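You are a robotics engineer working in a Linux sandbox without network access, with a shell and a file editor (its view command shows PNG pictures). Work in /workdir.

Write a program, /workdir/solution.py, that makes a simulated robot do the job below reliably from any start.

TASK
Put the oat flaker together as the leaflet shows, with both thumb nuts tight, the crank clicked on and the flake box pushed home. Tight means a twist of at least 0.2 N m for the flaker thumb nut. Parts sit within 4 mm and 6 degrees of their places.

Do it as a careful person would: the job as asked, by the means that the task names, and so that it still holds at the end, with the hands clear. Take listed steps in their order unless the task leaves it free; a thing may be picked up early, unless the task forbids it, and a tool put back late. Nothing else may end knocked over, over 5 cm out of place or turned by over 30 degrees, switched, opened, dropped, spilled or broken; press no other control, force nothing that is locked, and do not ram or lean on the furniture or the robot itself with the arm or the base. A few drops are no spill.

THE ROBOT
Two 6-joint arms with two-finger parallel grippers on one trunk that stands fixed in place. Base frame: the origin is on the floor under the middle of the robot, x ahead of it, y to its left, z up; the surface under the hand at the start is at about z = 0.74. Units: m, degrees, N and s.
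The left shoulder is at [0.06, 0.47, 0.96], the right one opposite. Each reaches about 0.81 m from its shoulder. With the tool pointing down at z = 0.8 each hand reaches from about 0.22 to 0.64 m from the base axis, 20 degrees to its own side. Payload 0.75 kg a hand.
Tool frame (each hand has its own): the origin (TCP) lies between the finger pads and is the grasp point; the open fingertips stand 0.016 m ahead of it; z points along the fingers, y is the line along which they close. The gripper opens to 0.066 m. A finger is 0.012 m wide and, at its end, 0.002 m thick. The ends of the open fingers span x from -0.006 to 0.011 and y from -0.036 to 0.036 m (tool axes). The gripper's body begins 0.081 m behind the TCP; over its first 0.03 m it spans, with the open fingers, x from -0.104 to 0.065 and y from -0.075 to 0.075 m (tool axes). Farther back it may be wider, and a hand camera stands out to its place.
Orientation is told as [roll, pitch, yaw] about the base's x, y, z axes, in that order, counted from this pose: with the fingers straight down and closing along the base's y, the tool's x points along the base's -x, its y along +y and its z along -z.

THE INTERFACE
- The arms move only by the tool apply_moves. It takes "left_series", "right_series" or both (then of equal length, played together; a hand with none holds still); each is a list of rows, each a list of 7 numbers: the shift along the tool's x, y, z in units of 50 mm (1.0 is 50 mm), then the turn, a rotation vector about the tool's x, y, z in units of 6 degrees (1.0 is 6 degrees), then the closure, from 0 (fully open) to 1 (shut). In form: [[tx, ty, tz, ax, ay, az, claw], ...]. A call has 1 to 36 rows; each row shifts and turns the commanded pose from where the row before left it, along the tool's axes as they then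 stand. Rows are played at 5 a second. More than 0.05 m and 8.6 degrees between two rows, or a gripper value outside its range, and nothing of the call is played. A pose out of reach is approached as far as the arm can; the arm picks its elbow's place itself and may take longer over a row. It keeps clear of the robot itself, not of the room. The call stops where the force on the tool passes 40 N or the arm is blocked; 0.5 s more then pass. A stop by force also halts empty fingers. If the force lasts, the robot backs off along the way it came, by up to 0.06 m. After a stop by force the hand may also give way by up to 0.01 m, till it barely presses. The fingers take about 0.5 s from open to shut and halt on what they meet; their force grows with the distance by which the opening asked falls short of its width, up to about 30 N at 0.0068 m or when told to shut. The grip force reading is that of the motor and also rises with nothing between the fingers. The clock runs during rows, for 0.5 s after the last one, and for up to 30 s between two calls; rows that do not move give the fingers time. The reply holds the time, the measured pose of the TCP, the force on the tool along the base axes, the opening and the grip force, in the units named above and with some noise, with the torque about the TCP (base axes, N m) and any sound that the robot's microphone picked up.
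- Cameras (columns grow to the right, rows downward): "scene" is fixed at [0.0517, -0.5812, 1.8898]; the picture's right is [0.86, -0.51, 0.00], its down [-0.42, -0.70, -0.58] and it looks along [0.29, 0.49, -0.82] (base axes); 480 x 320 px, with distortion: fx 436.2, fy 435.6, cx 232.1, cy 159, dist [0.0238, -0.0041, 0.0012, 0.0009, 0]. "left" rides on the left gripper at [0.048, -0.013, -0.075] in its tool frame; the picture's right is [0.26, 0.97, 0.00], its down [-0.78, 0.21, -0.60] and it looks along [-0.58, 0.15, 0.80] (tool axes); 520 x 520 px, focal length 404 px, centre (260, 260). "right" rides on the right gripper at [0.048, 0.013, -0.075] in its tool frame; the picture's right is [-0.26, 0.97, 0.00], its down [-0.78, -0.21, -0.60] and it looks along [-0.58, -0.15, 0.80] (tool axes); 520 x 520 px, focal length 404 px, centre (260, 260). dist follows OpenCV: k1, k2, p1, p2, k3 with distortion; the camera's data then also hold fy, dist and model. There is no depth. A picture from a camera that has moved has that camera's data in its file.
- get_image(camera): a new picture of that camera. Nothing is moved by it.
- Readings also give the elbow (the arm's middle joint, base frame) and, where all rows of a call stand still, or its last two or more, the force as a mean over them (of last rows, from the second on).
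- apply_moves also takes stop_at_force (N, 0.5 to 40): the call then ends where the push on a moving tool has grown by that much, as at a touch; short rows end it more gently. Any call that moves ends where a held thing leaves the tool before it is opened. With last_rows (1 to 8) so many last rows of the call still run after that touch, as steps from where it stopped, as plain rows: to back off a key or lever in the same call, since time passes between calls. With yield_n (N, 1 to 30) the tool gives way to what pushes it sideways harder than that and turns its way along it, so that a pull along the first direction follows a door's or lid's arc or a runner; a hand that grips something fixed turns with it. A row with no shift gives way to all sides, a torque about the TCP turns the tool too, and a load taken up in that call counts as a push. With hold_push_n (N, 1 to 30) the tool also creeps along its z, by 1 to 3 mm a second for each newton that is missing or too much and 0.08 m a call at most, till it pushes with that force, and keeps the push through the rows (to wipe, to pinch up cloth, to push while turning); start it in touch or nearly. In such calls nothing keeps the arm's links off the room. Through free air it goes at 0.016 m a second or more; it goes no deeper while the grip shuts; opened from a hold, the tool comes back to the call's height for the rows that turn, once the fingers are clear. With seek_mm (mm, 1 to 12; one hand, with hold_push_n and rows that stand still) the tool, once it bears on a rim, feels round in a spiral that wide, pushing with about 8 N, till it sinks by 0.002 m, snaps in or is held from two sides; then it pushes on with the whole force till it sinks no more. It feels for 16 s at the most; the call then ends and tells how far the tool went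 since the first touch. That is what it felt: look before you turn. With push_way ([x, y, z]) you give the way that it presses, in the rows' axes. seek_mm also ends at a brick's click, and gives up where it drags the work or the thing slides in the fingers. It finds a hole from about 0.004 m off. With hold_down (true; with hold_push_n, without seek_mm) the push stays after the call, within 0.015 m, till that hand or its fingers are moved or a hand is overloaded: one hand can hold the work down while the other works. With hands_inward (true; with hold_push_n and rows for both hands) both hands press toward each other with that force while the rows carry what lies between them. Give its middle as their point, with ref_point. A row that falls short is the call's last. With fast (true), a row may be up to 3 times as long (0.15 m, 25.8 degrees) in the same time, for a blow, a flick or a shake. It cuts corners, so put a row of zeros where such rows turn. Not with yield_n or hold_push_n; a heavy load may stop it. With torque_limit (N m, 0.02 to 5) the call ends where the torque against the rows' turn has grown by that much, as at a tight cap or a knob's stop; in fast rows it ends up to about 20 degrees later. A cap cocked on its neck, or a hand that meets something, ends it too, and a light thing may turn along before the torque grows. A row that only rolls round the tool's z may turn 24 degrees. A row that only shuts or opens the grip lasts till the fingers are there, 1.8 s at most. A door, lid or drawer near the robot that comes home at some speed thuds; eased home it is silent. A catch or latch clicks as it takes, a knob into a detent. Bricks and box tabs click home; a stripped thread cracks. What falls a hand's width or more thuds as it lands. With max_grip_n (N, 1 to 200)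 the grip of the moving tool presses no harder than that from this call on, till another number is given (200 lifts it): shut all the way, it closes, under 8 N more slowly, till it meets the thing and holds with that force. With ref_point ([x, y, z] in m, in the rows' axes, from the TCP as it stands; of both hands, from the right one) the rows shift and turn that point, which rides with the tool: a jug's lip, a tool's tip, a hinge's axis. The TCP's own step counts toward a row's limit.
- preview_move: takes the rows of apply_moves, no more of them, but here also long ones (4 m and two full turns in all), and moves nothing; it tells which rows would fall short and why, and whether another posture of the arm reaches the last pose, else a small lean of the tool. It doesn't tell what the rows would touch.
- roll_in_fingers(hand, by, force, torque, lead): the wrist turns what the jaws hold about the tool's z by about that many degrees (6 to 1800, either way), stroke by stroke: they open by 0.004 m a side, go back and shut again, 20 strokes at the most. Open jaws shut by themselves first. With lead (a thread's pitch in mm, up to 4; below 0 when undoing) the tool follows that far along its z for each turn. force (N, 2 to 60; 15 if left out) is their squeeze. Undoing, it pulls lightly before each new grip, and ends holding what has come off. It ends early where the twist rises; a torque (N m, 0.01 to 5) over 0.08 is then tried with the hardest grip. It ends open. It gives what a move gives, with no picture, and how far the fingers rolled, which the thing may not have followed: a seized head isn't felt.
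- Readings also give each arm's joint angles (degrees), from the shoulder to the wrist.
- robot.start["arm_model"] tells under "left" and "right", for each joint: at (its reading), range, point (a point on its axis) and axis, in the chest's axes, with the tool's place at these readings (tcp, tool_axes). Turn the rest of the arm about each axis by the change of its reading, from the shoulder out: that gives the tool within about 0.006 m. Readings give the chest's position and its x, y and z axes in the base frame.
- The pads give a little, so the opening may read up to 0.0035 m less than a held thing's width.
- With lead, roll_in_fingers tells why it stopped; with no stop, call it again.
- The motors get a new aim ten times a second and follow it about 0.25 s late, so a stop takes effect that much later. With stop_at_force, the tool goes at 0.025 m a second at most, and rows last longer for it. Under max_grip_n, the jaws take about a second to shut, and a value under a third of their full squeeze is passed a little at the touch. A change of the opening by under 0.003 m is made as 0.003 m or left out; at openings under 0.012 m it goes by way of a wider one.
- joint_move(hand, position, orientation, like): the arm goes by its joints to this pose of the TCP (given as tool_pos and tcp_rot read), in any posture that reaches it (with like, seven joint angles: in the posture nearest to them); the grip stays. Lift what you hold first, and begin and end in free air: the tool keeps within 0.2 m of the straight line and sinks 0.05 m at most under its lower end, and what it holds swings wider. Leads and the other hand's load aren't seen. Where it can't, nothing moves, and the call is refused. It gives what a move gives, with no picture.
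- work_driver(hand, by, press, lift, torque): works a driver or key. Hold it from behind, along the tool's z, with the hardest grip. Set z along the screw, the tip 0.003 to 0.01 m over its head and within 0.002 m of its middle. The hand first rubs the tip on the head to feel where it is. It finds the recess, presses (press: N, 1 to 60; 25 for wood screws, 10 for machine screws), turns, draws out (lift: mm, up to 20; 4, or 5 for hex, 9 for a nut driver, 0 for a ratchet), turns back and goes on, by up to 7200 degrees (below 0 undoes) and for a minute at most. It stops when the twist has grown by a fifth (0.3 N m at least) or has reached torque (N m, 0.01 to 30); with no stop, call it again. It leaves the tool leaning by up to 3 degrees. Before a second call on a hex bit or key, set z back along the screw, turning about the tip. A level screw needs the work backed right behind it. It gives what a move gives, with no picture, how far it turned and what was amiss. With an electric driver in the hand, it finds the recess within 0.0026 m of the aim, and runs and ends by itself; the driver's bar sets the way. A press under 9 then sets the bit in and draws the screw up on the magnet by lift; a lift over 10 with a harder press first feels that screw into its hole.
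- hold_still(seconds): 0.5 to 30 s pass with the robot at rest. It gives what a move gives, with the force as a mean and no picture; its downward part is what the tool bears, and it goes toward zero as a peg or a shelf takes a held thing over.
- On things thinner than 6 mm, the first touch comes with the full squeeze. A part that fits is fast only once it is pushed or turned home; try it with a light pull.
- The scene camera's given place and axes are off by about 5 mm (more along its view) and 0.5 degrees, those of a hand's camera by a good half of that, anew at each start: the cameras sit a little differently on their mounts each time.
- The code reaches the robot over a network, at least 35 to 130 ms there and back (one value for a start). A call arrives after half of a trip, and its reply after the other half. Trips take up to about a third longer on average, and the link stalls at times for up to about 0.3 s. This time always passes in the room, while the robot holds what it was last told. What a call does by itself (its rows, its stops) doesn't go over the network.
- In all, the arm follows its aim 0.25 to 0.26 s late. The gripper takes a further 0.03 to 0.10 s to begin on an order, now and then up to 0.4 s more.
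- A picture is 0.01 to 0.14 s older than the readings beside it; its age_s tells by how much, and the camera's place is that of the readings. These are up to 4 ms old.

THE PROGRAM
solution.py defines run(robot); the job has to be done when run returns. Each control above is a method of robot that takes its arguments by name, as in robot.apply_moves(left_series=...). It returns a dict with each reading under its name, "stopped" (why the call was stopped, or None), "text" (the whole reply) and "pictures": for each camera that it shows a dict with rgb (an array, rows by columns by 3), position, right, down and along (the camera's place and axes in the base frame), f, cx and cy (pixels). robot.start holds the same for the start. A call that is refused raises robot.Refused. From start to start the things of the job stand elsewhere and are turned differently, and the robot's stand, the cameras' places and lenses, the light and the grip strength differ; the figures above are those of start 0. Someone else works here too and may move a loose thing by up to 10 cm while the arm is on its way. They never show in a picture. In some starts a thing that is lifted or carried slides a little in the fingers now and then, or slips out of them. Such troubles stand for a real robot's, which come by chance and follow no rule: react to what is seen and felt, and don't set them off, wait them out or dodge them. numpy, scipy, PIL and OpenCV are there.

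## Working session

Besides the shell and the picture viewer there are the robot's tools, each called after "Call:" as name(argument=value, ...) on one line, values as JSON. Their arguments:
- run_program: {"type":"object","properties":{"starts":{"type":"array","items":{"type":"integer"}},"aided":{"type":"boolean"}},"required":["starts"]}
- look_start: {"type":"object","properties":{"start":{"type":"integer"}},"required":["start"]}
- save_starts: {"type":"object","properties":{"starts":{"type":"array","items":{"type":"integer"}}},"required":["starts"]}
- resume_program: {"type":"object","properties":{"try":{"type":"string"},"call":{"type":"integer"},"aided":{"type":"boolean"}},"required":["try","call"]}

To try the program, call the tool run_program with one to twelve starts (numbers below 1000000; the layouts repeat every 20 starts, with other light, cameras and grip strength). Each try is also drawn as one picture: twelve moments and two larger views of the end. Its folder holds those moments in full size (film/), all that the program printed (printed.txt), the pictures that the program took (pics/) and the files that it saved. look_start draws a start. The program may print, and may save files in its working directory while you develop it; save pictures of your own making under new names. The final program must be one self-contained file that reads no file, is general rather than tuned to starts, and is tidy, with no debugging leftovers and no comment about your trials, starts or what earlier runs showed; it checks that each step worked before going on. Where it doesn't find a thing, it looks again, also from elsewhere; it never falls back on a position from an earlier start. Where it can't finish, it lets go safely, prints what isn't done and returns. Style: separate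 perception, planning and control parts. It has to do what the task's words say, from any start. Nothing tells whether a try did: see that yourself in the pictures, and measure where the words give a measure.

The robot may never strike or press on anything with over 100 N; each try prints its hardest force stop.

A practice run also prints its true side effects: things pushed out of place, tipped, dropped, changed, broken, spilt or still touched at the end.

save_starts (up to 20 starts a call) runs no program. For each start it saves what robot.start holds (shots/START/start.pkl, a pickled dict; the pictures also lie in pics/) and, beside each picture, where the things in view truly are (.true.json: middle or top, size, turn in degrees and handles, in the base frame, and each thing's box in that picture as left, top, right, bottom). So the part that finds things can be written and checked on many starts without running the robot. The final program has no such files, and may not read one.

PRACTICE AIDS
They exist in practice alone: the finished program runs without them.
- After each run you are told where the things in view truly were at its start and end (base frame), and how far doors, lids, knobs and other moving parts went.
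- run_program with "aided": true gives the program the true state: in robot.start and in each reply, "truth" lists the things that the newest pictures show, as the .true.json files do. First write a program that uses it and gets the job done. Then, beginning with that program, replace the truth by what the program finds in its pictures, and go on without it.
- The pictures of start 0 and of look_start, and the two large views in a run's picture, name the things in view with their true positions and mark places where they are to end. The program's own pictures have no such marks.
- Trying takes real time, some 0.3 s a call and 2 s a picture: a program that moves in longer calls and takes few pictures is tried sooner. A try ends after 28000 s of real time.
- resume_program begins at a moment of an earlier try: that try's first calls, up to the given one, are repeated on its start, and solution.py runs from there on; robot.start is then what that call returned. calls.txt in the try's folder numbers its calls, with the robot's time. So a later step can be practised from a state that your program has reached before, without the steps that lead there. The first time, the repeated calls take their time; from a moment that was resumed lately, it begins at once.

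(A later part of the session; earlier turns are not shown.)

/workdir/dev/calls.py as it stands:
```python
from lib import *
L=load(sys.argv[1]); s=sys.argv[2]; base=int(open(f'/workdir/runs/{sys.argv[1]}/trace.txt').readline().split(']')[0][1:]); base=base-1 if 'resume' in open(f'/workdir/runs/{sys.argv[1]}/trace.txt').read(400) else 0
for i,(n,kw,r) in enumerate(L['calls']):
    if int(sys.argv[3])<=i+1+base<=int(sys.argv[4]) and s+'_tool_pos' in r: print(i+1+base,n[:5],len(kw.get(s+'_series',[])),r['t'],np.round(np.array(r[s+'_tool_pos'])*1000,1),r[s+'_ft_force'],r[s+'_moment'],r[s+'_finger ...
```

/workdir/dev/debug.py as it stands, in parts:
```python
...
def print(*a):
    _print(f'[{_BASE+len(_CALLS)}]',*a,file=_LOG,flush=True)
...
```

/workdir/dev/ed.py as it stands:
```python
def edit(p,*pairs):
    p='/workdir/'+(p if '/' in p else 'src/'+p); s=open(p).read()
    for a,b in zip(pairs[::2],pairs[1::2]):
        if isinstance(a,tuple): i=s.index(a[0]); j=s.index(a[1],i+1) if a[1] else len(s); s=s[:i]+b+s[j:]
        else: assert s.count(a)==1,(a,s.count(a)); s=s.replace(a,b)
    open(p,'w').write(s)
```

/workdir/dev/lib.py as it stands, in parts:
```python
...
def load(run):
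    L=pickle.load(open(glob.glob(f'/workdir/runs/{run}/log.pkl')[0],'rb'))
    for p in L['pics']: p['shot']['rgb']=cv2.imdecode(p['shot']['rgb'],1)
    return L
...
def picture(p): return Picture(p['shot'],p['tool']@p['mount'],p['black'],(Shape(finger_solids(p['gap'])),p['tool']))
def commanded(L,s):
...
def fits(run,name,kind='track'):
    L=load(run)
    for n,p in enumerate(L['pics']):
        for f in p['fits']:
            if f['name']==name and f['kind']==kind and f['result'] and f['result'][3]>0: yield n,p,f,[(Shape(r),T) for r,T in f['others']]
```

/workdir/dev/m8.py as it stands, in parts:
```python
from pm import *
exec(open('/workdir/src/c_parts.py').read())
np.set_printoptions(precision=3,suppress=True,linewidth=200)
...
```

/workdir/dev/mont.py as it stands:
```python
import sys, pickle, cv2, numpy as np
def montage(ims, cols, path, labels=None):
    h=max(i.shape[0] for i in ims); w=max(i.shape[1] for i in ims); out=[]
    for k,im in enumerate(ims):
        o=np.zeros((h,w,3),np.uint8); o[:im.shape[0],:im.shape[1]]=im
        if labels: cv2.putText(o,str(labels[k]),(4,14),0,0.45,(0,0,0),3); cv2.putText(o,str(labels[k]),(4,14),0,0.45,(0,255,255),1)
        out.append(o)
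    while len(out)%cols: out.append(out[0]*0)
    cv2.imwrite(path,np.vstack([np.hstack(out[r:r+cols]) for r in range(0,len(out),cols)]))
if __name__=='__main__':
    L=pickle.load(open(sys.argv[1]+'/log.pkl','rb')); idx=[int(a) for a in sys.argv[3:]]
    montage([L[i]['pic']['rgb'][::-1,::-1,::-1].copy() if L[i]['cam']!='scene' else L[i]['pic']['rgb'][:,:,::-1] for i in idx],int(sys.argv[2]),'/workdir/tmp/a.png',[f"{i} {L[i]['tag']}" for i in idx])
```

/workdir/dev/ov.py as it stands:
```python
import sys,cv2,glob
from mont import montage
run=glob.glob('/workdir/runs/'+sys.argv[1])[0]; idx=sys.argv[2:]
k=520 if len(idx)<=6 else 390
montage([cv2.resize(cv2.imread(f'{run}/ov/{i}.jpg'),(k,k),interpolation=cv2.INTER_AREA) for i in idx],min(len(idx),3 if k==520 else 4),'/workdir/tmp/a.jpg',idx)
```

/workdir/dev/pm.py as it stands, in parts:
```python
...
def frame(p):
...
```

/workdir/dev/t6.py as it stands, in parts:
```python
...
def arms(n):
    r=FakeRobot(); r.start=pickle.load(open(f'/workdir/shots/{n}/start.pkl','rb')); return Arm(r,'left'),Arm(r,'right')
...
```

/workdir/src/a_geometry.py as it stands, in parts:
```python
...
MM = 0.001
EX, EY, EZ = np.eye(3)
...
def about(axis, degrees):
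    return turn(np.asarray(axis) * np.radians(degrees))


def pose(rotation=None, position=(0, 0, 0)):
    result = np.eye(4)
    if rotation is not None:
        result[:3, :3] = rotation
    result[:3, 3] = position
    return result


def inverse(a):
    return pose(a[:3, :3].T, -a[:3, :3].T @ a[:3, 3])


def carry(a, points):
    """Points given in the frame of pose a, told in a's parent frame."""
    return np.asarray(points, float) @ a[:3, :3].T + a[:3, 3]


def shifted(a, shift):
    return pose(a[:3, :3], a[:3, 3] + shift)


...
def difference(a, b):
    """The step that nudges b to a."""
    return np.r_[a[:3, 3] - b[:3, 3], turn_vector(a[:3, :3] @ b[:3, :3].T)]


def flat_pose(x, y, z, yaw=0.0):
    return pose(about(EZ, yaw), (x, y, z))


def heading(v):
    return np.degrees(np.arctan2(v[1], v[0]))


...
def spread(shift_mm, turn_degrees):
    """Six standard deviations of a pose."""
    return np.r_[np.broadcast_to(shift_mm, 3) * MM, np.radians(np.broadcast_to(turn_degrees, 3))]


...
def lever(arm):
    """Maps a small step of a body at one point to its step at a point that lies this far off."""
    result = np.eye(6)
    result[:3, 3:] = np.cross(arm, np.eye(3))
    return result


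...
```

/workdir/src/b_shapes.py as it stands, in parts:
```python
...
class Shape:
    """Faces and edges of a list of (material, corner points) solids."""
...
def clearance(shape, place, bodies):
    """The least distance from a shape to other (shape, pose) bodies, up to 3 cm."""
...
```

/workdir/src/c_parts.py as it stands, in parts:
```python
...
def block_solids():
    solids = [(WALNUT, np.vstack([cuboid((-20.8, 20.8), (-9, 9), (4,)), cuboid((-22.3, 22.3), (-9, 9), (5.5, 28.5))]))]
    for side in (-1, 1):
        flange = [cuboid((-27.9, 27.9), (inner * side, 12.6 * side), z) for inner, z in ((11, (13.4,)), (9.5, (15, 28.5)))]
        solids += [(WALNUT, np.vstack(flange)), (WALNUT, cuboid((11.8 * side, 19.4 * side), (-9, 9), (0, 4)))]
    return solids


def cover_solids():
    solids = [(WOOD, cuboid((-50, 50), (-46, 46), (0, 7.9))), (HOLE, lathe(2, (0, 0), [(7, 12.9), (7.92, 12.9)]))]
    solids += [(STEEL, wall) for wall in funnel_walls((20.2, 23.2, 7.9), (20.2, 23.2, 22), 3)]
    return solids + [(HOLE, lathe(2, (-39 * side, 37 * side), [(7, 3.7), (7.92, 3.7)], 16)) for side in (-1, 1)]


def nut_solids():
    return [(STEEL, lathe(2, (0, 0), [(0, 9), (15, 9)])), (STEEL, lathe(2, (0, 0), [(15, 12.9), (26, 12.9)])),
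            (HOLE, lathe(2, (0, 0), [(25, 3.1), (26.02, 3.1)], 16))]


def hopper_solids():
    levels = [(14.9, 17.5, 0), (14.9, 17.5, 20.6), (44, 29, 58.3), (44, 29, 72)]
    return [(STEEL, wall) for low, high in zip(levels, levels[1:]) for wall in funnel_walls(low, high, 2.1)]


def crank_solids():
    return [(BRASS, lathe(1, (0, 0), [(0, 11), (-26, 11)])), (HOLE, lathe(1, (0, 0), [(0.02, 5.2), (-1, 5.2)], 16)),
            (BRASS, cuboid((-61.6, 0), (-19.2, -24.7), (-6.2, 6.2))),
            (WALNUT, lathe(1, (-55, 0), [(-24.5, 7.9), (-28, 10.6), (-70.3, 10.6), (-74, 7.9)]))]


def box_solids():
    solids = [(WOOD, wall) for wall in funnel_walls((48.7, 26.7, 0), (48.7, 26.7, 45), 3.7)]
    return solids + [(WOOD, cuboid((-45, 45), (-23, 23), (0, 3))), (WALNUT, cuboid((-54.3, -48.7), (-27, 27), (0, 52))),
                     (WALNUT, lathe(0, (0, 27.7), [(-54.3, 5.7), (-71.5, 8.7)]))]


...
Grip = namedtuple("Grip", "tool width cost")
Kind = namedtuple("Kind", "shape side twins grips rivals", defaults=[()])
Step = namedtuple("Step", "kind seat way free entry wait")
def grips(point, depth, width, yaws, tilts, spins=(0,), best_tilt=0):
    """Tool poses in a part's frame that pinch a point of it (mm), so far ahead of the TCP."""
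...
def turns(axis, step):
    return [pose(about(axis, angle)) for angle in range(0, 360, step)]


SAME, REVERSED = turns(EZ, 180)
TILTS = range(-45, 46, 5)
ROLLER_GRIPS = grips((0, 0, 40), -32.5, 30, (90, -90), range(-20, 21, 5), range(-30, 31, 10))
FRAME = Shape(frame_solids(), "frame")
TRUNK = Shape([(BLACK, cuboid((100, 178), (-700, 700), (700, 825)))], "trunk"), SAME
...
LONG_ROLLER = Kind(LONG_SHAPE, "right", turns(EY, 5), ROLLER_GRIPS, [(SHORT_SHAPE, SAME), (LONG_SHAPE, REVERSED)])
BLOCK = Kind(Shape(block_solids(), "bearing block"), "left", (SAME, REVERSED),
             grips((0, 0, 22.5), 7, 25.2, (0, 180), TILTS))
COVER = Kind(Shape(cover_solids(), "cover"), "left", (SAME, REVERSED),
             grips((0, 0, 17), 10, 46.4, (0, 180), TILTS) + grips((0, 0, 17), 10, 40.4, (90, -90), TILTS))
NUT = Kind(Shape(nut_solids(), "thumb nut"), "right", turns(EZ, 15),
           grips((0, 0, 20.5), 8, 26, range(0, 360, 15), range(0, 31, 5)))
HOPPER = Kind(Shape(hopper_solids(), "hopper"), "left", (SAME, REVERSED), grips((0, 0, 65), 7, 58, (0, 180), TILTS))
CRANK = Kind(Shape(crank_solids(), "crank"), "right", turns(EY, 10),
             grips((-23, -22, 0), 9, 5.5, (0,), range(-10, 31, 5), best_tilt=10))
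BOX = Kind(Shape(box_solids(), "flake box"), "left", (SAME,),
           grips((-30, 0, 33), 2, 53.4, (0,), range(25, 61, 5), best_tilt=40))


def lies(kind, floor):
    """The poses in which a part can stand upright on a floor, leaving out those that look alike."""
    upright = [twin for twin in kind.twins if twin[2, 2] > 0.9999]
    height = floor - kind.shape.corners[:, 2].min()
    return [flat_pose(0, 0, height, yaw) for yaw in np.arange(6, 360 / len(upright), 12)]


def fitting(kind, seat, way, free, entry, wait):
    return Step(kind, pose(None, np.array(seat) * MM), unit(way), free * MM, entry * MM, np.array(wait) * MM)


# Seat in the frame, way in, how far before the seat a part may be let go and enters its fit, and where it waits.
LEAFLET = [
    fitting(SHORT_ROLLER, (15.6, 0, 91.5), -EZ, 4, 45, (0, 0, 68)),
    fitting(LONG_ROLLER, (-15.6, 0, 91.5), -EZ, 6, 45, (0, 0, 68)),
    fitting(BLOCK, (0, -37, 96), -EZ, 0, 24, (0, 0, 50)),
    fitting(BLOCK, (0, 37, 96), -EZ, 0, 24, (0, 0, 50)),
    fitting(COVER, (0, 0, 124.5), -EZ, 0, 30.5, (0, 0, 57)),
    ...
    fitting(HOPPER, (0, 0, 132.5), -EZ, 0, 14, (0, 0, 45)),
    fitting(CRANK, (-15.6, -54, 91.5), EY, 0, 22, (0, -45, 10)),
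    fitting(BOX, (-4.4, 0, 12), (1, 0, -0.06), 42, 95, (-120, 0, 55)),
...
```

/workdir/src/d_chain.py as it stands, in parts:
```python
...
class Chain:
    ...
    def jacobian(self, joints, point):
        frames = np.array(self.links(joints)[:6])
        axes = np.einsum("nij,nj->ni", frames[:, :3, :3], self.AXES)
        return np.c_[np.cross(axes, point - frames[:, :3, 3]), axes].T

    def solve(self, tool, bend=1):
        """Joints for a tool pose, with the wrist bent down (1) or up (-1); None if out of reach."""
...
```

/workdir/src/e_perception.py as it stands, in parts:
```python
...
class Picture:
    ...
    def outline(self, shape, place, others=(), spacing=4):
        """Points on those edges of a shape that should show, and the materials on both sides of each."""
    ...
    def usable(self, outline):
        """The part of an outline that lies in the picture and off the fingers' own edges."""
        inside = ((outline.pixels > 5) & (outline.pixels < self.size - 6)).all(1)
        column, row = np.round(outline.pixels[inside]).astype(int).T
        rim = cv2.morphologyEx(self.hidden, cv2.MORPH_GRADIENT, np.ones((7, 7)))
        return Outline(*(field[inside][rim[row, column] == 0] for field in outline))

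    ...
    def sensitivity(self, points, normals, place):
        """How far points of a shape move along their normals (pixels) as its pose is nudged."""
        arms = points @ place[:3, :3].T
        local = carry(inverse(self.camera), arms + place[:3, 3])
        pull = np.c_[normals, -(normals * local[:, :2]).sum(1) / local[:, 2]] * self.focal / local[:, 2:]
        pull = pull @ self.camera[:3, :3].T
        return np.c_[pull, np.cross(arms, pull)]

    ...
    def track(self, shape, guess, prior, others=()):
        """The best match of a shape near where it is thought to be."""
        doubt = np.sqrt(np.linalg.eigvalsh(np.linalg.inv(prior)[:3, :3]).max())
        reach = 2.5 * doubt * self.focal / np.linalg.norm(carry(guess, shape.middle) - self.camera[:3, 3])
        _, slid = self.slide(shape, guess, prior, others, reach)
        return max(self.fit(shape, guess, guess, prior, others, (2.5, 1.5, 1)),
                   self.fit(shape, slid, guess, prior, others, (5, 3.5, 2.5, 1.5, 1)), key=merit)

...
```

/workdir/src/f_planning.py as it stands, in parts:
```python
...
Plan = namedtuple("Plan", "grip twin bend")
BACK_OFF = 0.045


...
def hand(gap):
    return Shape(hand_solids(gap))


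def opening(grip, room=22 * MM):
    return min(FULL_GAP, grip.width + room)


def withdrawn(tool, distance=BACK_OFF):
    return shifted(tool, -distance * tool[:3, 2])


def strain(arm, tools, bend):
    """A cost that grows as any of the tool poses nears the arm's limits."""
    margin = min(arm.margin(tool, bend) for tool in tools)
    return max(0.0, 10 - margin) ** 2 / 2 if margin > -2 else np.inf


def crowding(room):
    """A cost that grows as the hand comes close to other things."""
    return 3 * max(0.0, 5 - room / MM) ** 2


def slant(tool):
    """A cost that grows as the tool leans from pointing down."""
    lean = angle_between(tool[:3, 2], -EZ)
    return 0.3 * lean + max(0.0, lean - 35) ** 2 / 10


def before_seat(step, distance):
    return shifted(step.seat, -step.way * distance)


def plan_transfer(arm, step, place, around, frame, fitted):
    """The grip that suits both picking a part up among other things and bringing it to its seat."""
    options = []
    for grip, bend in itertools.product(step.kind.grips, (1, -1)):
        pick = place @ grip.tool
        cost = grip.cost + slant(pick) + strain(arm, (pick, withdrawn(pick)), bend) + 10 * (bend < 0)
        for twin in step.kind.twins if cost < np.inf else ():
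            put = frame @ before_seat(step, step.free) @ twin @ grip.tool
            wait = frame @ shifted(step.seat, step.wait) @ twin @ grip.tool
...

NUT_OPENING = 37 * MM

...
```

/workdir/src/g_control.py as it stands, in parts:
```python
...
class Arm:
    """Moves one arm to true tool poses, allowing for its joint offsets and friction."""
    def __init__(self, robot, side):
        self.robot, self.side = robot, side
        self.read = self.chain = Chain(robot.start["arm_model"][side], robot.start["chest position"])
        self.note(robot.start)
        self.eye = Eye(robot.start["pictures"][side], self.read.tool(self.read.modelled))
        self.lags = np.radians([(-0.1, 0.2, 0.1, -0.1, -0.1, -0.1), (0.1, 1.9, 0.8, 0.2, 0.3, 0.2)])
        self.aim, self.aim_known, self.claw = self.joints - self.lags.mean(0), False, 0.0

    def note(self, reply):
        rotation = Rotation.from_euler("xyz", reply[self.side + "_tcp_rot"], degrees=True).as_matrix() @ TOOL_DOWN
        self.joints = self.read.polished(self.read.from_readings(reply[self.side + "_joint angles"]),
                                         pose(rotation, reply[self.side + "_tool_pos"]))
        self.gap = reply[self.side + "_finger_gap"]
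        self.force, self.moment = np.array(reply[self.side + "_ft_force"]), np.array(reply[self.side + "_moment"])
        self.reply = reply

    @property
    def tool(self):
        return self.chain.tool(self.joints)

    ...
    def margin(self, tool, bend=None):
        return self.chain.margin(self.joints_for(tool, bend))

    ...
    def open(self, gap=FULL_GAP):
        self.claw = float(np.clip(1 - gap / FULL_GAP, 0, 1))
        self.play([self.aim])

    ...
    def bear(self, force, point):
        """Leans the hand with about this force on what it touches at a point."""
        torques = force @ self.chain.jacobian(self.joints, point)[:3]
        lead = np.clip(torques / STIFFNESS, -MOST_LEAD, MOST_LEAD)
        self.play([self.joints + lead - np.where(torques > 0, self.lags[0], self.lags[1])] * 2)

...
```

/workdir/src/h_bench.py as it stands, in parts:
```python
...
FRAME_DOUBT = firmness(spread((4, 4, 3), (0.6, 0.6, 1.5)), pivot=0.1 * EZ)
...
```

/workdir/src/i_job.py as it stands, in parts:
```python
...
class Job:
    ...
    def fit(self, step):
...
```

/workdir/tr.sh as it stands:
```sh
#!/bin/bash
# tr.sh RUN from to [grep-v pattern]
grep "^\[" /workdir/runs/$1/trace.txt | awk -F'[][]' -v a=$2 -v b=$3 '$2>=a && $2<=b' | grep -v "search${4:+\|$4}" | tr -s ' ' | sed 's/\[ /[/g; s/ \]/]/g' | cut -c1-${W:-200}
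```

```bash
cd /workdir && W=150 ./tr.sh 027_start5 600 700 "cam\|held" ; cd dev; python ov.py 027_start5 7 8 9 10 11 12
```

```text
[600] at grip [0.74 0.91 0.67 0.29 -0.31 0.28]
[603] pic3 track crank q0.41 s83 at [425.1 -222.4 802.2] 16.8 [-1. 0. 0.7 0.3 1.4 0.3]
[603] CHECKPOINT holding
[609] pic4 track crank q0.35 s69 at [423. -108.4 838.2] 3.6 [-0.2 -0.1 -0.2 -0.4 0.8 -0.8]
[609] pic4 track flaker q0.44 s63 at [435. -9.1 737.6] 3.6 [-0.4 -0.6 -2.1 -0.1 0.3 -0.3]
[610] pic5 track flaker q0.61 s517 at [436.9 -8.1 739.4] 3.6 [1.5 0.5 -0.2 0. -0.2 -0.2]
[610] pic5 track crank q0.58 s36 at [426.6 -106.9 838.7] 3.1 [2.9 1. 0.9 0.3 -0.7 -0.1]
[610] gauged [-0.8 -43.8 8.5 -0.3 1. -0.4] [-0.4 0.7 0.1]
[612] pic6 track crank q0.37 s73 at [420.2 -92.8 829.2] 4.1 [0.2 -0.1 0. -0. -0.1 -0.1]
[612] pic6 track flaker q0.29 s41 at [433.6 -10.1 738.4] 4.0 [1.4 -0.4 0.2 -0. -0.3 0.1]
[613] pic7 track flaker q0.60 s512 at [436.9 -8. 739.4] 3.6 [4.7 1.7 1.2 0. -0.5 -0.3]
[613] pic7 track crank q0.56 s22 at [423.9 -90.5 829.5] 3.7 [0.2 0.6 -0.7 0.1 -0.1 -0.1]
[613] gauged [-2.2 -27.5 -1.2 0.2 0.2 0.3] [-1.1 -2.2 0.4]
[616] lined up [0. -26. 0. 0.5 -0. 0.1] [0.1 -0.7 0.2]
[616] CHECKPOINT crank at axle
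[617] advance [-1.3 -20.7 -1.9 0.3 0.5 -0.3] [0.3 -2.7 0.]
[618] advance [0.8 -18.2 -2.3 0.3 0.5 -0.9] [-0.9 -4.2 0.9]
[619] advance [1.3 -16.9 -1.7 0.3 0.4 -0.8] [-0.5 -3.4 1.2]
[620] advance [0.2 -14.1 -1.3 -0.1 0.7 -0.6] [0.1 -1.7 0.9]
[621] advance [0.2 -8.4 -1. 0.1 0.3 -0.3] [-0.4 -3. 0.3]
[622] advance [0.9 -5.5 -1.5 0.5 0.5 -0.9] [-0.4 -2.7 1.6]
[623] advance [1.5 -2.8 -1.5 -0.2 0.4 -0.3] [-1.8 -5.2 0.2]
[624] advance [2.1 -3. -1.6 -0.3 0.5 -1.2] [-4.1 -8.5 4.6]
[625] pic8 track crank q0.37 s72 at [422.2 -68.2 828.8] 3.3 [-0.2 -0. 0.1 0.2 -0.2 0.3]
[625] pic8 track flaker q0.42 s47 at [435.2 -9.9 738.] 3.7 [3.4 0.4 -0.6 -0. -0.1 -0.2]
[626] pic9 track flaker q0.61 s514 at [437.2 -8.3 739.6] 3.6 [5.4 2. 0.9 0.1 -0.6 -0.4]
[626] pic9 track crank q0.56 s21 at [426.4 -66.1 829.5] 2.9 [0.1 0.1 -0.1 0. -0. -0.]
[626] gauged [0.9 -2.9 -1.4 -0.5 0.2 -0.8] [-4.1 -8.5 4.6]
[626] CHECKPOINT crank on axle
[627] bear 4 [2.1 -2. -1.4 -0.3 0.4 -0.6] [-3.7 -9.7 1.8]
[627] [-0.06 -0.29 -0.1] 0.0052
[628] pic10 track flaker q0.62 s518 at [437.2 -8.2 739.5] 3.6 [1.9 0.4 -0.1 -0. -0.2 -0.3]
[629] bear 7 [2. -1.5 -1.4 -0.3 0.9 -0.3] [-4.4 -14.4 2.6]
[629] [-0.04 -0.2 -0.27] 0.0052
[630] pic11 track flaker q0.62 s514 at [437.2 -8.2 739.6] 3.6 [1.8 0.4 -0. 0. -0.2 -0.3]
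[631] >> apply_moves heard: snap
[631] bear 10 [1.8 1.2 -1.4 -0. 1.2 0.3] [-3.7 -18. 2.7]
[631] [-0.14 -0.24 -0.34] 0.0052
[632] pic12 track flaker q0.60 s504 at [437.5 -6.6 739.5] 3.4 [2.1 2. -0.1 0. -0.2 -0.4]
[633] bear 13 [1.4 2.9 -1.1 -0.2 1.6 1.] [-1.8 -22. 1.5]
[633] [-0.13 -0.24 -0.39] 0.0052
[634] pic13 track flaker q0.60 s504 at [437.4 -4.9 739.6] 3.2 [2.1 3.6 -0.1 -0. -0.2 -0.7]
[635] bear 16 [-5.5 17.2 -0.4 1. 2.2 3.1] [1.5 -15.2 -4.3]
[635] [-0.09 0.03 -0.71] 0.0061
[636] pic14 track flaker q0.59 s493 at [433.9 7.8 739.8] 0.8 [-1.4 16.3 0.1 -0. -0.2 -3.]
[637] bear 19 [-10.7 30.4 0.3 2.4 2.9 5.2] [2. -16.8 -3.7]
[637] [-0.13 -0.02 -0.75] 0.007
[638] pic15 track flaker q0.23 s188 at [437.9 -1. 737.9] 3.1 [2.5 7.6 -1.7 -0.6 -0.1 -0.8]
[640] pic16 track crank q0.30 s56 at [410.7 -36.8 831.4] 2.1 [2.3 0.2 0.7 1. -2. -2.8]
[640] pic16 track flaker q0.04 s8 at [430.4 -7.5 736.9] 3.7 [-1.8 2.7 -1.8 0.2 0.1 -0.3]
[641] pic17 track flaker q0.23 s188 at [437.6 -0.7 737.9] 3.0 [5.4 9.5 -0.9 -0.7 -0.5 -0.9]
[641] pic17 track crank q0.37 s14 at [411.4 -28.8 832.4] 5.4 [-1.1 -2.8 2.6 -0.3 0.2 0.1]
[641] Traceback (most recent call last):
```

View /workdir/tmp/a.jpg

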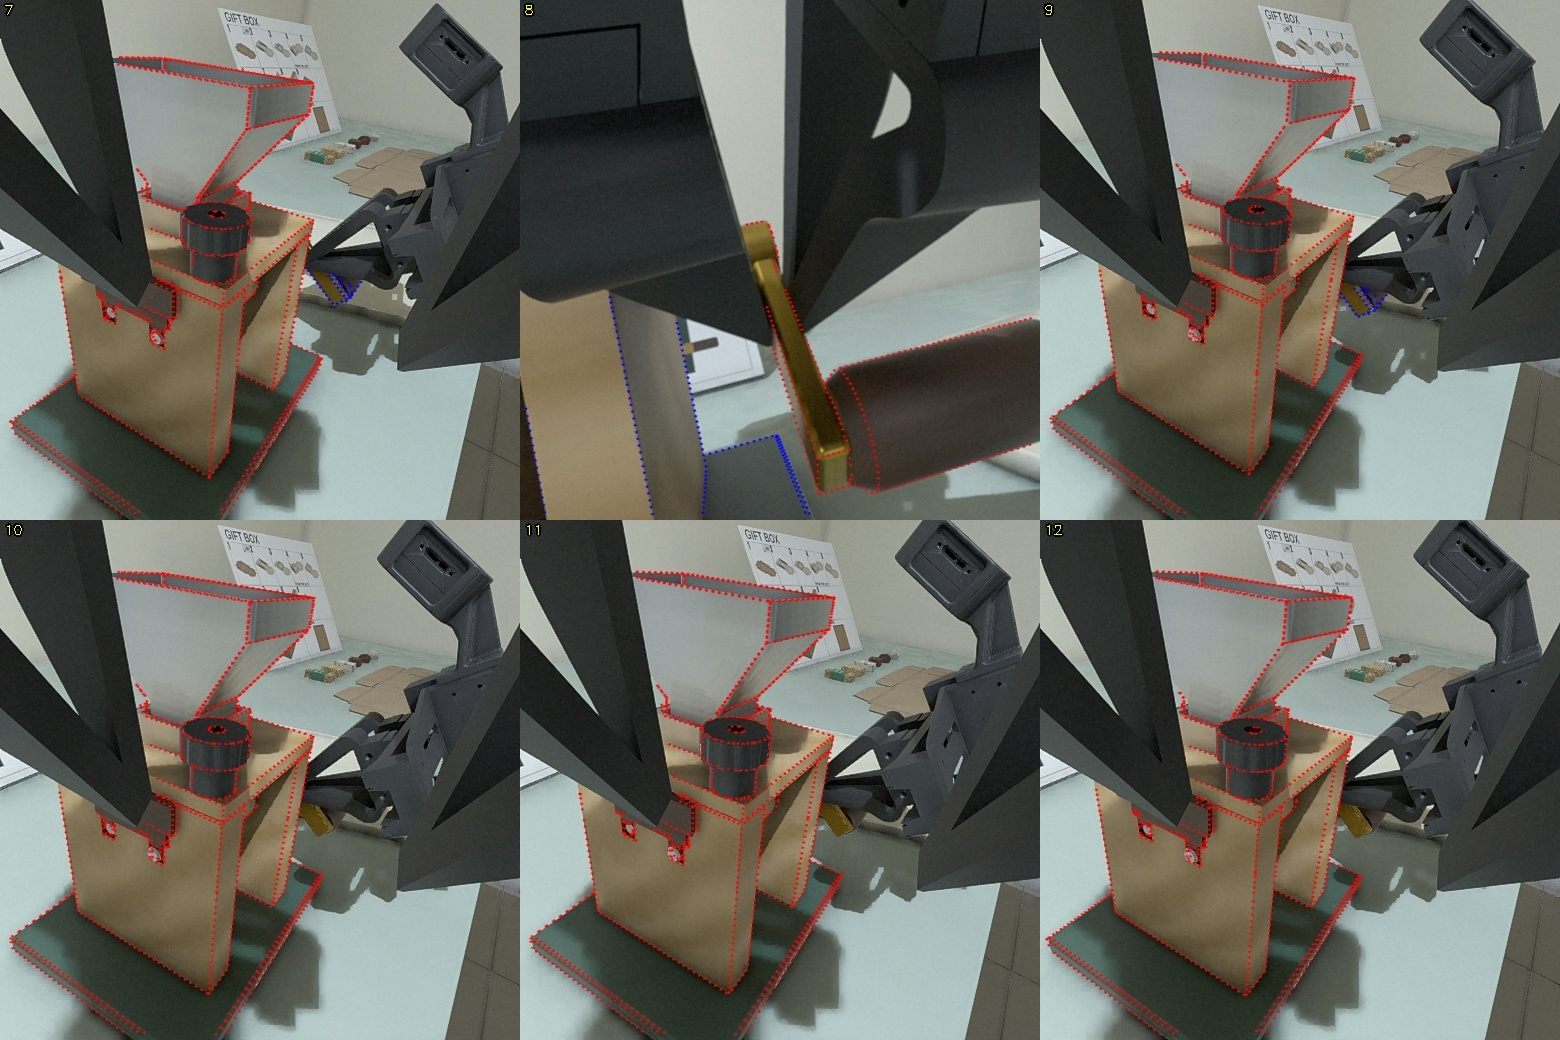

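```bash
cd /workdir
cd dev; python ov.py 027_start5 1 2 3 4; sed -n 1,200p pm.py | grep -n "def \|crank" | head -30
```

```text
9:def frame(p):
20:def block(p):
26:def cover(p):
32:def hopper(p):
35:def box(p):
39:def short(p): return [(STEEL,lathe(1,(0,0),[(-p.l,p.r),(p.l,p.r)])),(STEEL,lathe(1,(0,0),[(-p.a,p.ar-1),(-p.a+1,p.ar),(p.b-1,p.ar),(p.b,p.ar-1)],12))]
40:def crank(p):
43:def nut(p): return [(BLACK,lathe(2,(0,0),[(0,p.r0),(p.z,p.r0)])),(BLACK,lathe(2,(0,0),[(p.z,p.r),(p.h,p.r)])),(HOLE,lathe(2,(0,0),[(p.h-1,p.hr),(p.h+.02,p.hr)],12))]
50: crank=dict(r=11,l=26,hr=5.5,al=60,a0=20,a1=26,aw=7,gx=56,g0=27,g1=74,gr=10,c=3,d=4),
52:FN=dict(frame=frame,block=block,cover=cover,hopper=hopper,box=box,short=short,long=short,crank=crank,nut=nut)
53:def true_pose(t):
55:    def mk(yaw,off,z): T=flat_pose(c[0],c[1],z,yaw); T[:2,3]-=(T[:3,:3]@np.array(off)*MM)[:2]; return T
62:    if n=='crank': return 'crank',mk(y-180,(-27.5,-37,0),.7547)
66:def cam_pose(p): return pose(Rotation.from_matrix(np.array([p['right'], p['down'], p['along']]).T).as_matrix(), p['position'])
68:def proj(X): return X[:,:2]/X[:,2:]*F+C0
69:def samples(shape,T,others=(),spacing=3):
83:def feats(rgb):
87:def profiles(G,u,n,R):
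98:def jac(S,T):
101:def assoc(s,e,cur,sig):
104:def fit(shape,T,G,mask,others=(),sigs=(6,4,2.5,1.5,1),prior=spread(15,5)):
115:def shift_search(shape,T,G,mask,R=60):
128:def finger_mask(side):
135:def draw(rgb,items,k=2):
```

View /workdir/tmp/a.jpg

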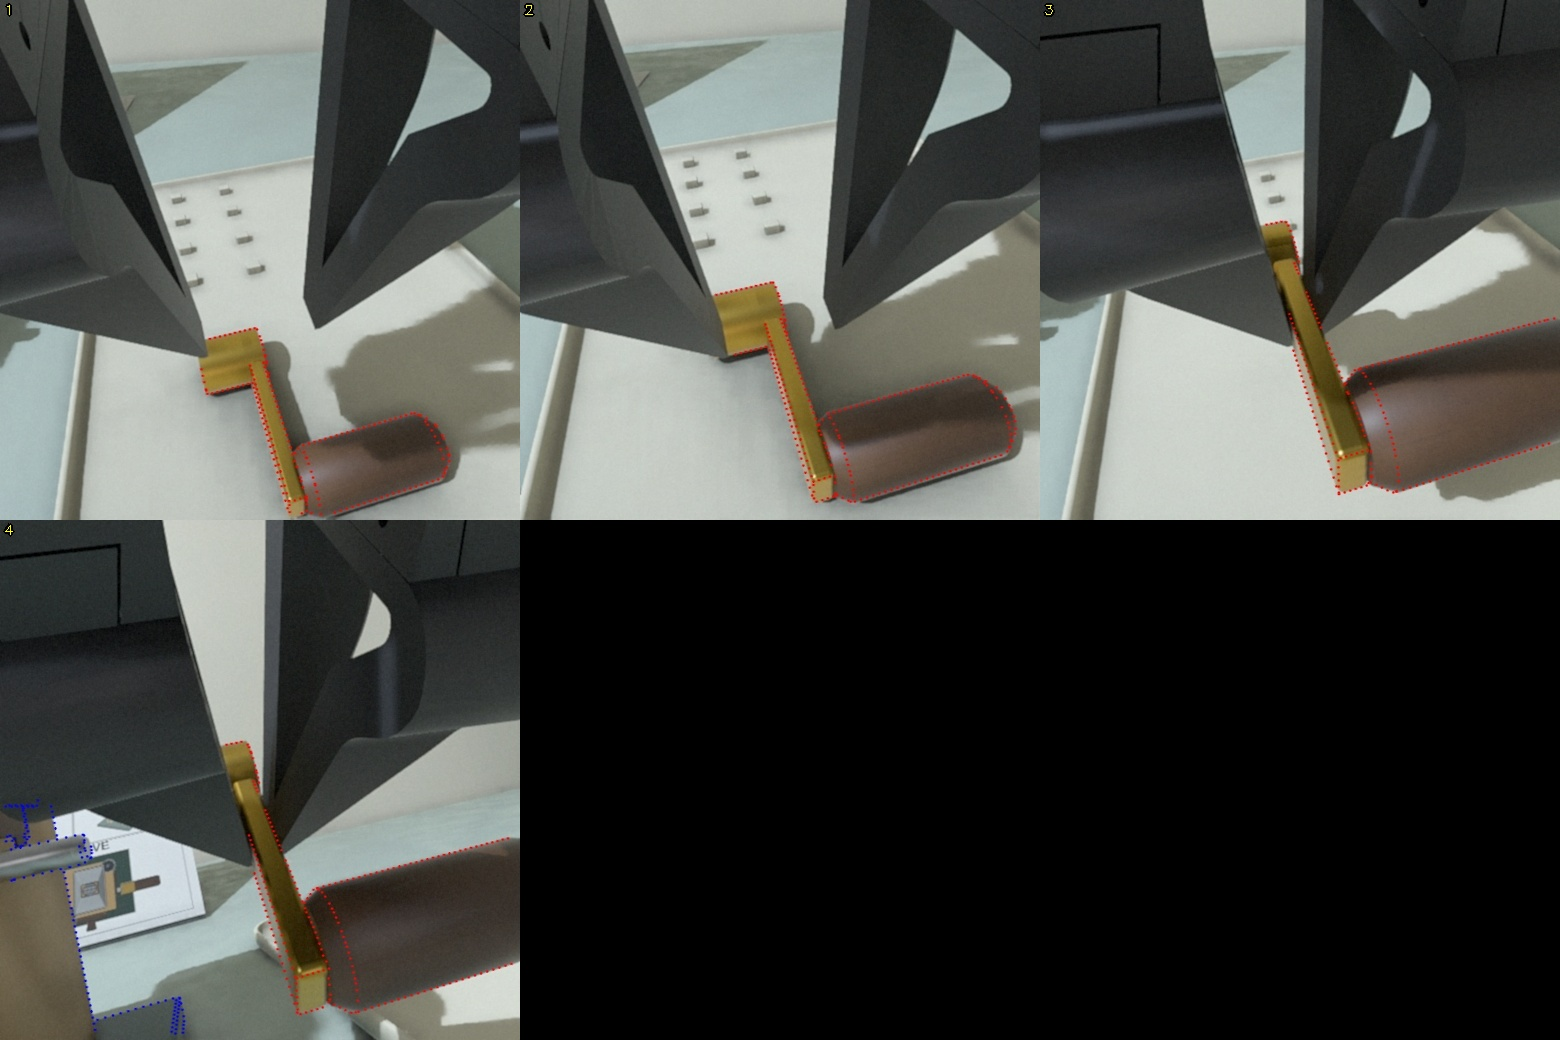

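```bash
cd /workdir && python - <<'E'
from dev.ed import edit
edit('c_parts.py',"[(-24.5, 7.9), (-28, 10.6), (-70.3, 10.6), (-74, 7.9)]))]","[(-24.5, 7.9), (-26.5, 9.7), (-29, 10.6), (-69.3, 10.6),\n                                         (-71.8, 9.7), (-74, 7.9)]))]",
"fitting(CRANK, (-15.6, -54, 91.5), EY, 0, 22, (0, -45, 10))","fitting(CRANK, (-15.6, -56, 91.5), EY, 3, 22, (-40, -35, 15))")
E
cd dev; cat > t10.py <<'E'
from lib import *
L=load('027_start5')
for n,p,f,o in fits('027_start5','crank'):
    if n<9: print(n,round(f['result'][2],2),round(picture(p).track(CRANK.shape,f['guess'],f['prior'],o).quality,2),end=' | ')
p=L['pics'][4]; held=inverse(p['tool'])@p['fits'][0]['result'][0]; fr=p['fits'][1]['result'][0]; fl=Shape(p['fits'][1]['recipe'])
R=(inverse(fr)@p['fits'][0]['result'][0])[:3,:3]; print()
for w in [(0,-45,10),(0,-28,0),(-30,-35,0),(-30,-35,20),(-50,-30,0),(-50,-30,20),(-50,-30,40),(-70,-30,30),(-20,-30,40),(0,-30,30)]:
    place=fr@pose(R,LEAFLET[8].seat[:3,3]+np.array(w)*MM); q={**p,'tool':place@inverse(held)}; pic=picture(q)
    S=pic.usable(pic.outline(fl,fr,[(CRANK.shape,place),*pic.fingers])); M=pic.sensitivity(S.points,S.normals,fr)
    H=(M.T*S.weights*.7/9)@M+FRAME_DOUBT; lv=lever(fr[:3,:3]@LEAFLET[8].seat[:3,3])
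    print(w,round(S.weights.sum()),np.sqrt(np.diag(lv@np.linalg.inv(H)@lv.T))/spread(1,1))
E
python t10.py
```

```text
0 0.66 0.69 | 1 0.64 0.68 | 2 0.57 0.61 | 3 0.41 0.43 | 4 0.35 0.37 | 5 0.58 0.6 | 6 0.37 0.39 | 7 0.56 0.61 | 8 0.37 0.38 | 
(0, -45, 10) 141 [1.07 0.49 0.19 0.26 0.26 0.26]
(0, -28, 0) 162 [1.15 0.59 0.18 0.32 0.32 0.34]
(-30, -35, 0) 177 [1.1  0.54 0.22 0.28 0.33 0.25]
(-30, -35, 20) 237 [0.96 0.44 0.17 0.21 0.26 0.23]
(-50, -30, 0) 165 [1.22 0.55 0.34 0.31 0.36 0.22]
(-50, -30, 20) 232 [1.23 0.47 0.21 0.22 0.31 0.24]
(-50, -30, 40) 327 [0.81 0.33 0.14 0.2  0.21 0.18]
(-70, -30, 30) 293 [0.89 0.36 0.17 0.21 0.29 0.2 ]
(-20, -30, 40) 302 [0.66 0.31 0.13 0.24 0.26 0.18]
(0, -30, 30) 211 [0.71 0.34 0.17 0.28 0.34 0.21]
```

```bash
cd /workdir/dev && cat > t11.py <<'E'
from t6 import *
A=dict(zip(('left','right'),arms(5))); X=[];Y=[]
for run,s in (('025_start5','left'),('025_start5','right'),('025_start6','left'),('025_start4','left'),('025_start7','left')):
    L=load(run); a=A[s]; x=[];y=[]
    for i,C,r in commanded(L,s):
        a.note(r); aim=a.read.solve(C,a.bend)
        if aim is None or r['stopped']: continue
        x.append(aim-a.joints); y.append(-np.r_[a.force,a.moment]@a.read.jacobian(a.joints,a.read.tool(a.joints)[:3,3]))
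    x,y=np.array(x),np.array(y); out=[]
    for j in range(6):
        ok=np.abs(x[:,j])<.15
        for _ in range(4):
            k=np.polyfit(y[ok,j],x[ok,j],1); e=x[:,j]-np.polyval(k,y[:,j]); ok=np.abs(e)<3*e[ok].std()
        out.append(f'K{1/k[0]:.0f} off{np.degrees(k[1]):.2f} r{np.corrcoef(x[ok,j],y[ok,j])[0,1]:.2f}')
    print(run,s,out)
E
python t11.py; python calls.py 027_start5 right 622 640
```

```text
025_start5 left ['K82 off-0.03 r0.93', 'K627 off-1.35 r0.21', 'K241 off-0.31 r0.67', 'K72 off0.04 r0.72', 'K-1819 off-0.13 r-0.07', 'K9 off-0.01 r0.77']
025_start5 right ['K1052 off0.03 r0.18', 'K946 off-0.78 r0.10', 'K225 off-0.13 r0.43', 'K64 off0.17 r0.42', 'K-691 off-0.27 r-0.17', 'K14 off-0.00 r0.50']
025_start6 left ['K87 off-0.10 r0.94', 'K677 off-1.32 r0.16', 'K165 off-0.23 r0.67', 'K77 off-0.05 r0.86', 'K-426 off-0.17 r-0.22', 'K10 off0.05 r0.78']
025_start4 left ['K53 off-0.00 r0.96', 'K143 off-1.24 r0.73', 'K220 off-0.17 r0.56', 'K263 off0.06 r0.15', 'K611 off-0.13 r0.26', 'K9 off-0.03 r0.87']
025_start7 left ['K70 off0.15 r0.97', 'K379 off-0.94 r0.39', 'K240 off-0.31 r0.73', 'K74 off-0.08 r0.75', 'K723 off-0.10 r0.17', 'K41 off0.16 r0.15']
622 apply 7 1165.4 [398.4 -90.9 819.7] [-0.4, -2.7, 1.6] [0.05, 0.0, 0.06] 0.0052 32.8
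623 apply 7 1167.5 [399.1 -88.5 819.9] [-1.8, -5.2, 0.2] [0.08, 0.09, 0.07] 0.0052 33.2
624 apply 7 1169.5 [399.5 -88.2 819.9] [-4.1, -8.5, 4.6] [0.06, -0.08, 0.15] 0.0052 32.6
627 apply 2 1172.0 [400.2 -87.5 820. ] [-3.7, -9.7, 1.8] [-0.06, -0.29, -0.1] 0.0052 33.3
629 apply 2 1173.8 [400.1 -87.  820.3] [-4.4, -14.4, 2.6] [-0.04, -0.2, -0.27] 0.0052 32.8
631 apply 2 1175.5 [399.9 -84.5 820.4] [-3.7, -18.0, 2.7] [-0.14, -0.24, -0.34] 0.0052 33.2
633 apply 2 1177.3 [399.6 -83.1 821. ] [-1.8, -22.0, 1.5] [-0.13, -0.24, -0.39] 0.0052 32.4
635 apply 2 1179.0 [392.4 -69.9 821.7] [1.5, -15.2, -4.3] [-0.09, 0.03, -0.71] 0.0061 33.1
637 apply 2 1180.8 [386.9 -57.6 822.4] [2.0, -16.8, -3.7] [-0.13, -0.02, -0.75] 0.007 33.5
639 apply 3 1182.7 [386.8 -58.3 822.2] [-1.6, -0.7, 0.8] [-0.05, -0.15, -0.5] 0.0067 33.4
```

```bash
cd /workdir
python - <<'E'
from dev.ed import edit
edit('c_parts.py',"(-40, -35, 15))","(-20, -38, 40))",
'Kind = namedtuple("Kind", "shape side twins grips rivals", defaults=[()])',
'Kind = namedtuple("Kind", "shape side twins grips rivals falls handholds", defaults=[(), (), ()])',
('BLOCK = Kind(','def fitting'),
'''BLOCK = Kind(Shape(block_solids(), "bearing block"), "left", (SAME, REVERSED),
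             grips((0, 0, 22.5), 7, 25.2, (0, 180), TILTS), falls=[about(EX, 90), about(EY, 90), about(EX, 180)],
             handholds=grips((0, 0, 19), 7, 25.2, (0, 180), ROUND) + grips((0, 0, 19), 4, 55.8, (90, -90), ROUND))
COVER = Kind(Shape(cover_solids(), "cover"), "left", (SAME, REVERSED),
             grips((0, 0, 17), 10, 46.4, (0, 180), TILTS) + grips((0, 0, 17), 10, 40.4, (90, -90), TILTS))
NUT = Kind(Shape(nut_solids(), "thumb nut"), "right", turns(EZ, 15),
           grips((0, 0, 20.5), 8, 26, range(0, 360, 15), range(0, 31, 5)), falls=[about(EX, a) for a in (75, 90, 180)],
           handholds=grips((0, 0, 17), 8, 26, (90, -90), ROUND))
HOPPER = Kind(Shape(hopper_solids(), "hopper"), "left", (SAME, REVERSED), grips((0, 0, 65), 7, 58, (0, 180), TILTS),
              falls=[about(EX, 79), about(EY, 63.5), about(EX, 180)],
              handholds=grips((0, 0, 62), 8, 58, (0, 180), ROUND) + grips((43, 0, 66), 10, 2.1, (90, -90), ROUND))
CRANK = Kind(Shape(crank_solids(), "crank"), "right", turns(EY, 10),
             [grip for flip in (0, 180)
              for grip in grips((-23, -22, 0), 9, 5.5, (0, 180), range(flip - 30, flip + 31, 5), best_tilt=flip + 10)],
             falls=[about(EX, 180)])
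BOX = Kind(Shape(box_solids(), "flake box"), "left", (SAME,),
           grips((-30, 0, 33), 2, 53.4, (0,), range(25, 61, 5), best_tilt=40), falls=[about(EX, 90), about(EX, -90)],
           handholds=grips((-51.5, 0, 38), 4, 5.6, (90, -90), ROUND) + grips((-10, 0, 33), 2, 53.4, (0, 180), TILTS))


def lies(kind, floor, fall=np.eye(3)):
    """The poses in which a part can rest on a floor, upright or fallen over, leaving out those that look alike."""
    alike = sum(fall[2] @ twin[:3, :3] @ fall[2] > 0.9999 for twin in kind.twins)
    height = floor - (kind.shape.corners @ fall[2]).min()
    return [flat_pose(0, 0, height, yaw) @ pose(fall) for yaw in np.arange(6, 360 / alike, 12)]


''',"TILTS = range(-45, 46, 5)","TILTS, ROUND = range(-45, 46, 5), range(-180, 180, 5)")
edit('f_planning.py',
('def plan_transfer','NUT_OPENING'),
'''def crowding_at(tool, gap, floor, *groups):
    """A cost that grows as the hand comes close to the floor or to any group of bodies."""
    rooms = [clearance(hand(gap), tool, bodies) for bodies in groups]
    return sum(map(crowding, [*rooms, carry(tool, hand(gap).corners)[:, 2].min() - floor + 2 * MM]))


def cheapest(options, more_cost):
    """The best of some (cost, choice) options once a further cost, which is slow to work out, is added."""
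    best = WORST_COST, None
    for cost, choice in sorted(options, key=lambda option: option[0]):
        if cost < best[0]:
            best = min(best, (cost + more_cost(*choice), choice), key=lambda option: option[0])
    print('  cheapest', round(best[0]))  #DBG
    return best[1]


def plan_transfer(arm, step, place, around, frame, fitted):
    """The grip that suits both picking a part up among other things and bringing it to its seat, if any does."""
    options, known = [], {}
    for grip, bend in itertools.product(step.kind.grips, (1, -1)):
        pick = place @ grip.tool
        cost = grip.cost + slant(pick) + strain(arm, (pick, withdrawn(pick)), bend) + 10 * (bend < 0)
        for twin in step.kind.twins if cost < WORST_COST else ():
            put = frame @ before_seat(step, step.free) @ twin @ grip.tool
            wait = frame @ shifted(step.seat, step.wait) @ twin @ grip.tool
            if put[2, 2] < -0.45:
                more = slant(put) + strain(arm, (put, wait), bend) + 8 * put[0, 0]
                options.append((cost + more, (Plan(grip, twin, bend), pick, put)))

    def crowded(tool, gap, *groups):
        key = tuple(tool.round(5).flat)
        if key not in known:
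            known[key] = crowding_at(tool, gap, frame[2, 3], *groups)
        return known[key]

    best = cheapest(options, lambda plan, pick, put: crowded(pick, opening(plan.grip), [*around, TRUNK])
                    + crowded(put, opening(plan.grip, 8 * MM), [(FRAME, frame), TRUNK], fitted))
    if best: _p, _a, _b = best; print(f'plan {step.kind.shape.name} bend {_p.bend} pick z', _a[:3, 2], f'x{heading(_a[:3, 0]):.0f} m{arm.margin(_a, _p.bend):.0f} put z', _b[:3, 2], f'x{heading(_b[:3, 0]):.0f} m{arm.margin(_b, _p.bend):.0f} room', [round(1000 * float(clearance(hand(opening(_p.grip, 8 * MM)), _b, _o)), 1) for _o in ([(FRAME, frame)], fitted)])  #DBG
    return best and best[0]


def plan_righting(arm, kind, place, around, floor):
    """A grip on a part that lies awkwardly and a better way to set it down: upright or, if on its head, on its side."""
    options = []
    for grip, bend in itertools.product(kind.handholds or kind.grips, (1, -1)):
        pick = place @ grip.tool
        cost = slant(pick) + strain(arm, (pick, withdrawn(pick)), bend) + 10 * (bend < 0)
        if cost > WORST_COST or abs(pick[2, 1]) > 0.2:
            continue
        tips = [np.eye(3)] if place[2, 2] > -0.5 else [about(grip.tool[:3, 1], angle) for angle in (85, -85)]
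        for tip, yaw in itertools.product(tips, range(-180, 180, 30)):
            rotation = about(EZ, yaw) @ tip
            spot = carry(place, kind.shape.middle) - rotation @ kind.shape.middle
            rest = pose(rotation, (*spot[:2], floor + 3.5 * MM - (kind.shape.corners @ rotation[2]).min()))
            put = rest @ grip.tool
            more = slant(put) + strain(arm, (put, withdrawn(put)), bend) + 0.1 * abs(yaw)
            options.append((cost + more, (Plan(grip, SAME, bend), rest)))
    return cheapest(options, lambda plan, rest: crowding(clearance(kind.shape, rest, around)) + sum(
        crowding_at(where @ plan.grip.tool, opening(plan.grip), floor, [*around, TRUNK]) for where in (place, rest)))


def is_within(step, place, distance):
    """Whether a part's place on the frame is in line with its seat and at most this far before it."""
    miss = min((difference(place, step.seat @ twin) for twin in step.kind.twins), key=np.linalg.norm)
    aside = miss[:3] - np.clip(miss[:3] @ step.way, -distance, 0) * step.way
    if step.kind is CRANK:
        miss[4] = 0
    return np.linalg.norm(aside) < 3.7 * MM and np.linalg.norm(miss[3:]) < np.radians(5)


''',"BACK_OFF = 0.045","BACK_OFF = 0.045\nWORST_COST = 300")
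edit('g_control.py',"        self.reply = reply\n","        self.reply = reply\n        self.snaps += any(\"heard\" in line and \"snap\" in line for line in reply.get(\"text\", \"\").splitlines())\n",
"        self.robot, self.side = robot, side\n","        self.robot, self.side, self.snaps = robot, side, 0\n")
E
grep -h "^\[[0-9]*\] plan" runs/02[15]*/trace.txt | sed 's/.*plan //; s/ bend.*//' | sort | awk '{c=$NF; $NF=""; a[$0]=a[$0]" "c} END{for(k in a) print k,a[k]}'; python -c "
import pickle; s=pickle.load(open('shots/0/start.pkl','rb')); print(list(s))"
```

```text
bearing block cost   -8 -8 -8 1 11 2 25 37 5 5 53 54 56 58 74 8 83 9
thumb nut cost   18 18 20 21 26 26 40 49
cover cost   -3 19 25 26 31 31 32 33 9
long roller cost   36 37 37 37 37 38 39 39 39
crank cost   21
short roller cost   13 13 17 19 20 20 35 35 56
hopper cost   61
['stopped', 'text', 't', 'left_tool_pos', 'left_tcp_rot', 'left_ft_force', 'left_moment', 'left_finger_gap', 'left_gripper_force', 'left_joint angles', 'left_elbow', 'right_tool_pos', 'right_tcp_rot', 'right_ft_force', 'right_moment', 'right_finger_gap', 'right_gripper_force', 'right_joint angles', 'right_elbow', 'chest position', 'chest axes', 'pictures', 'arm_model']
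```

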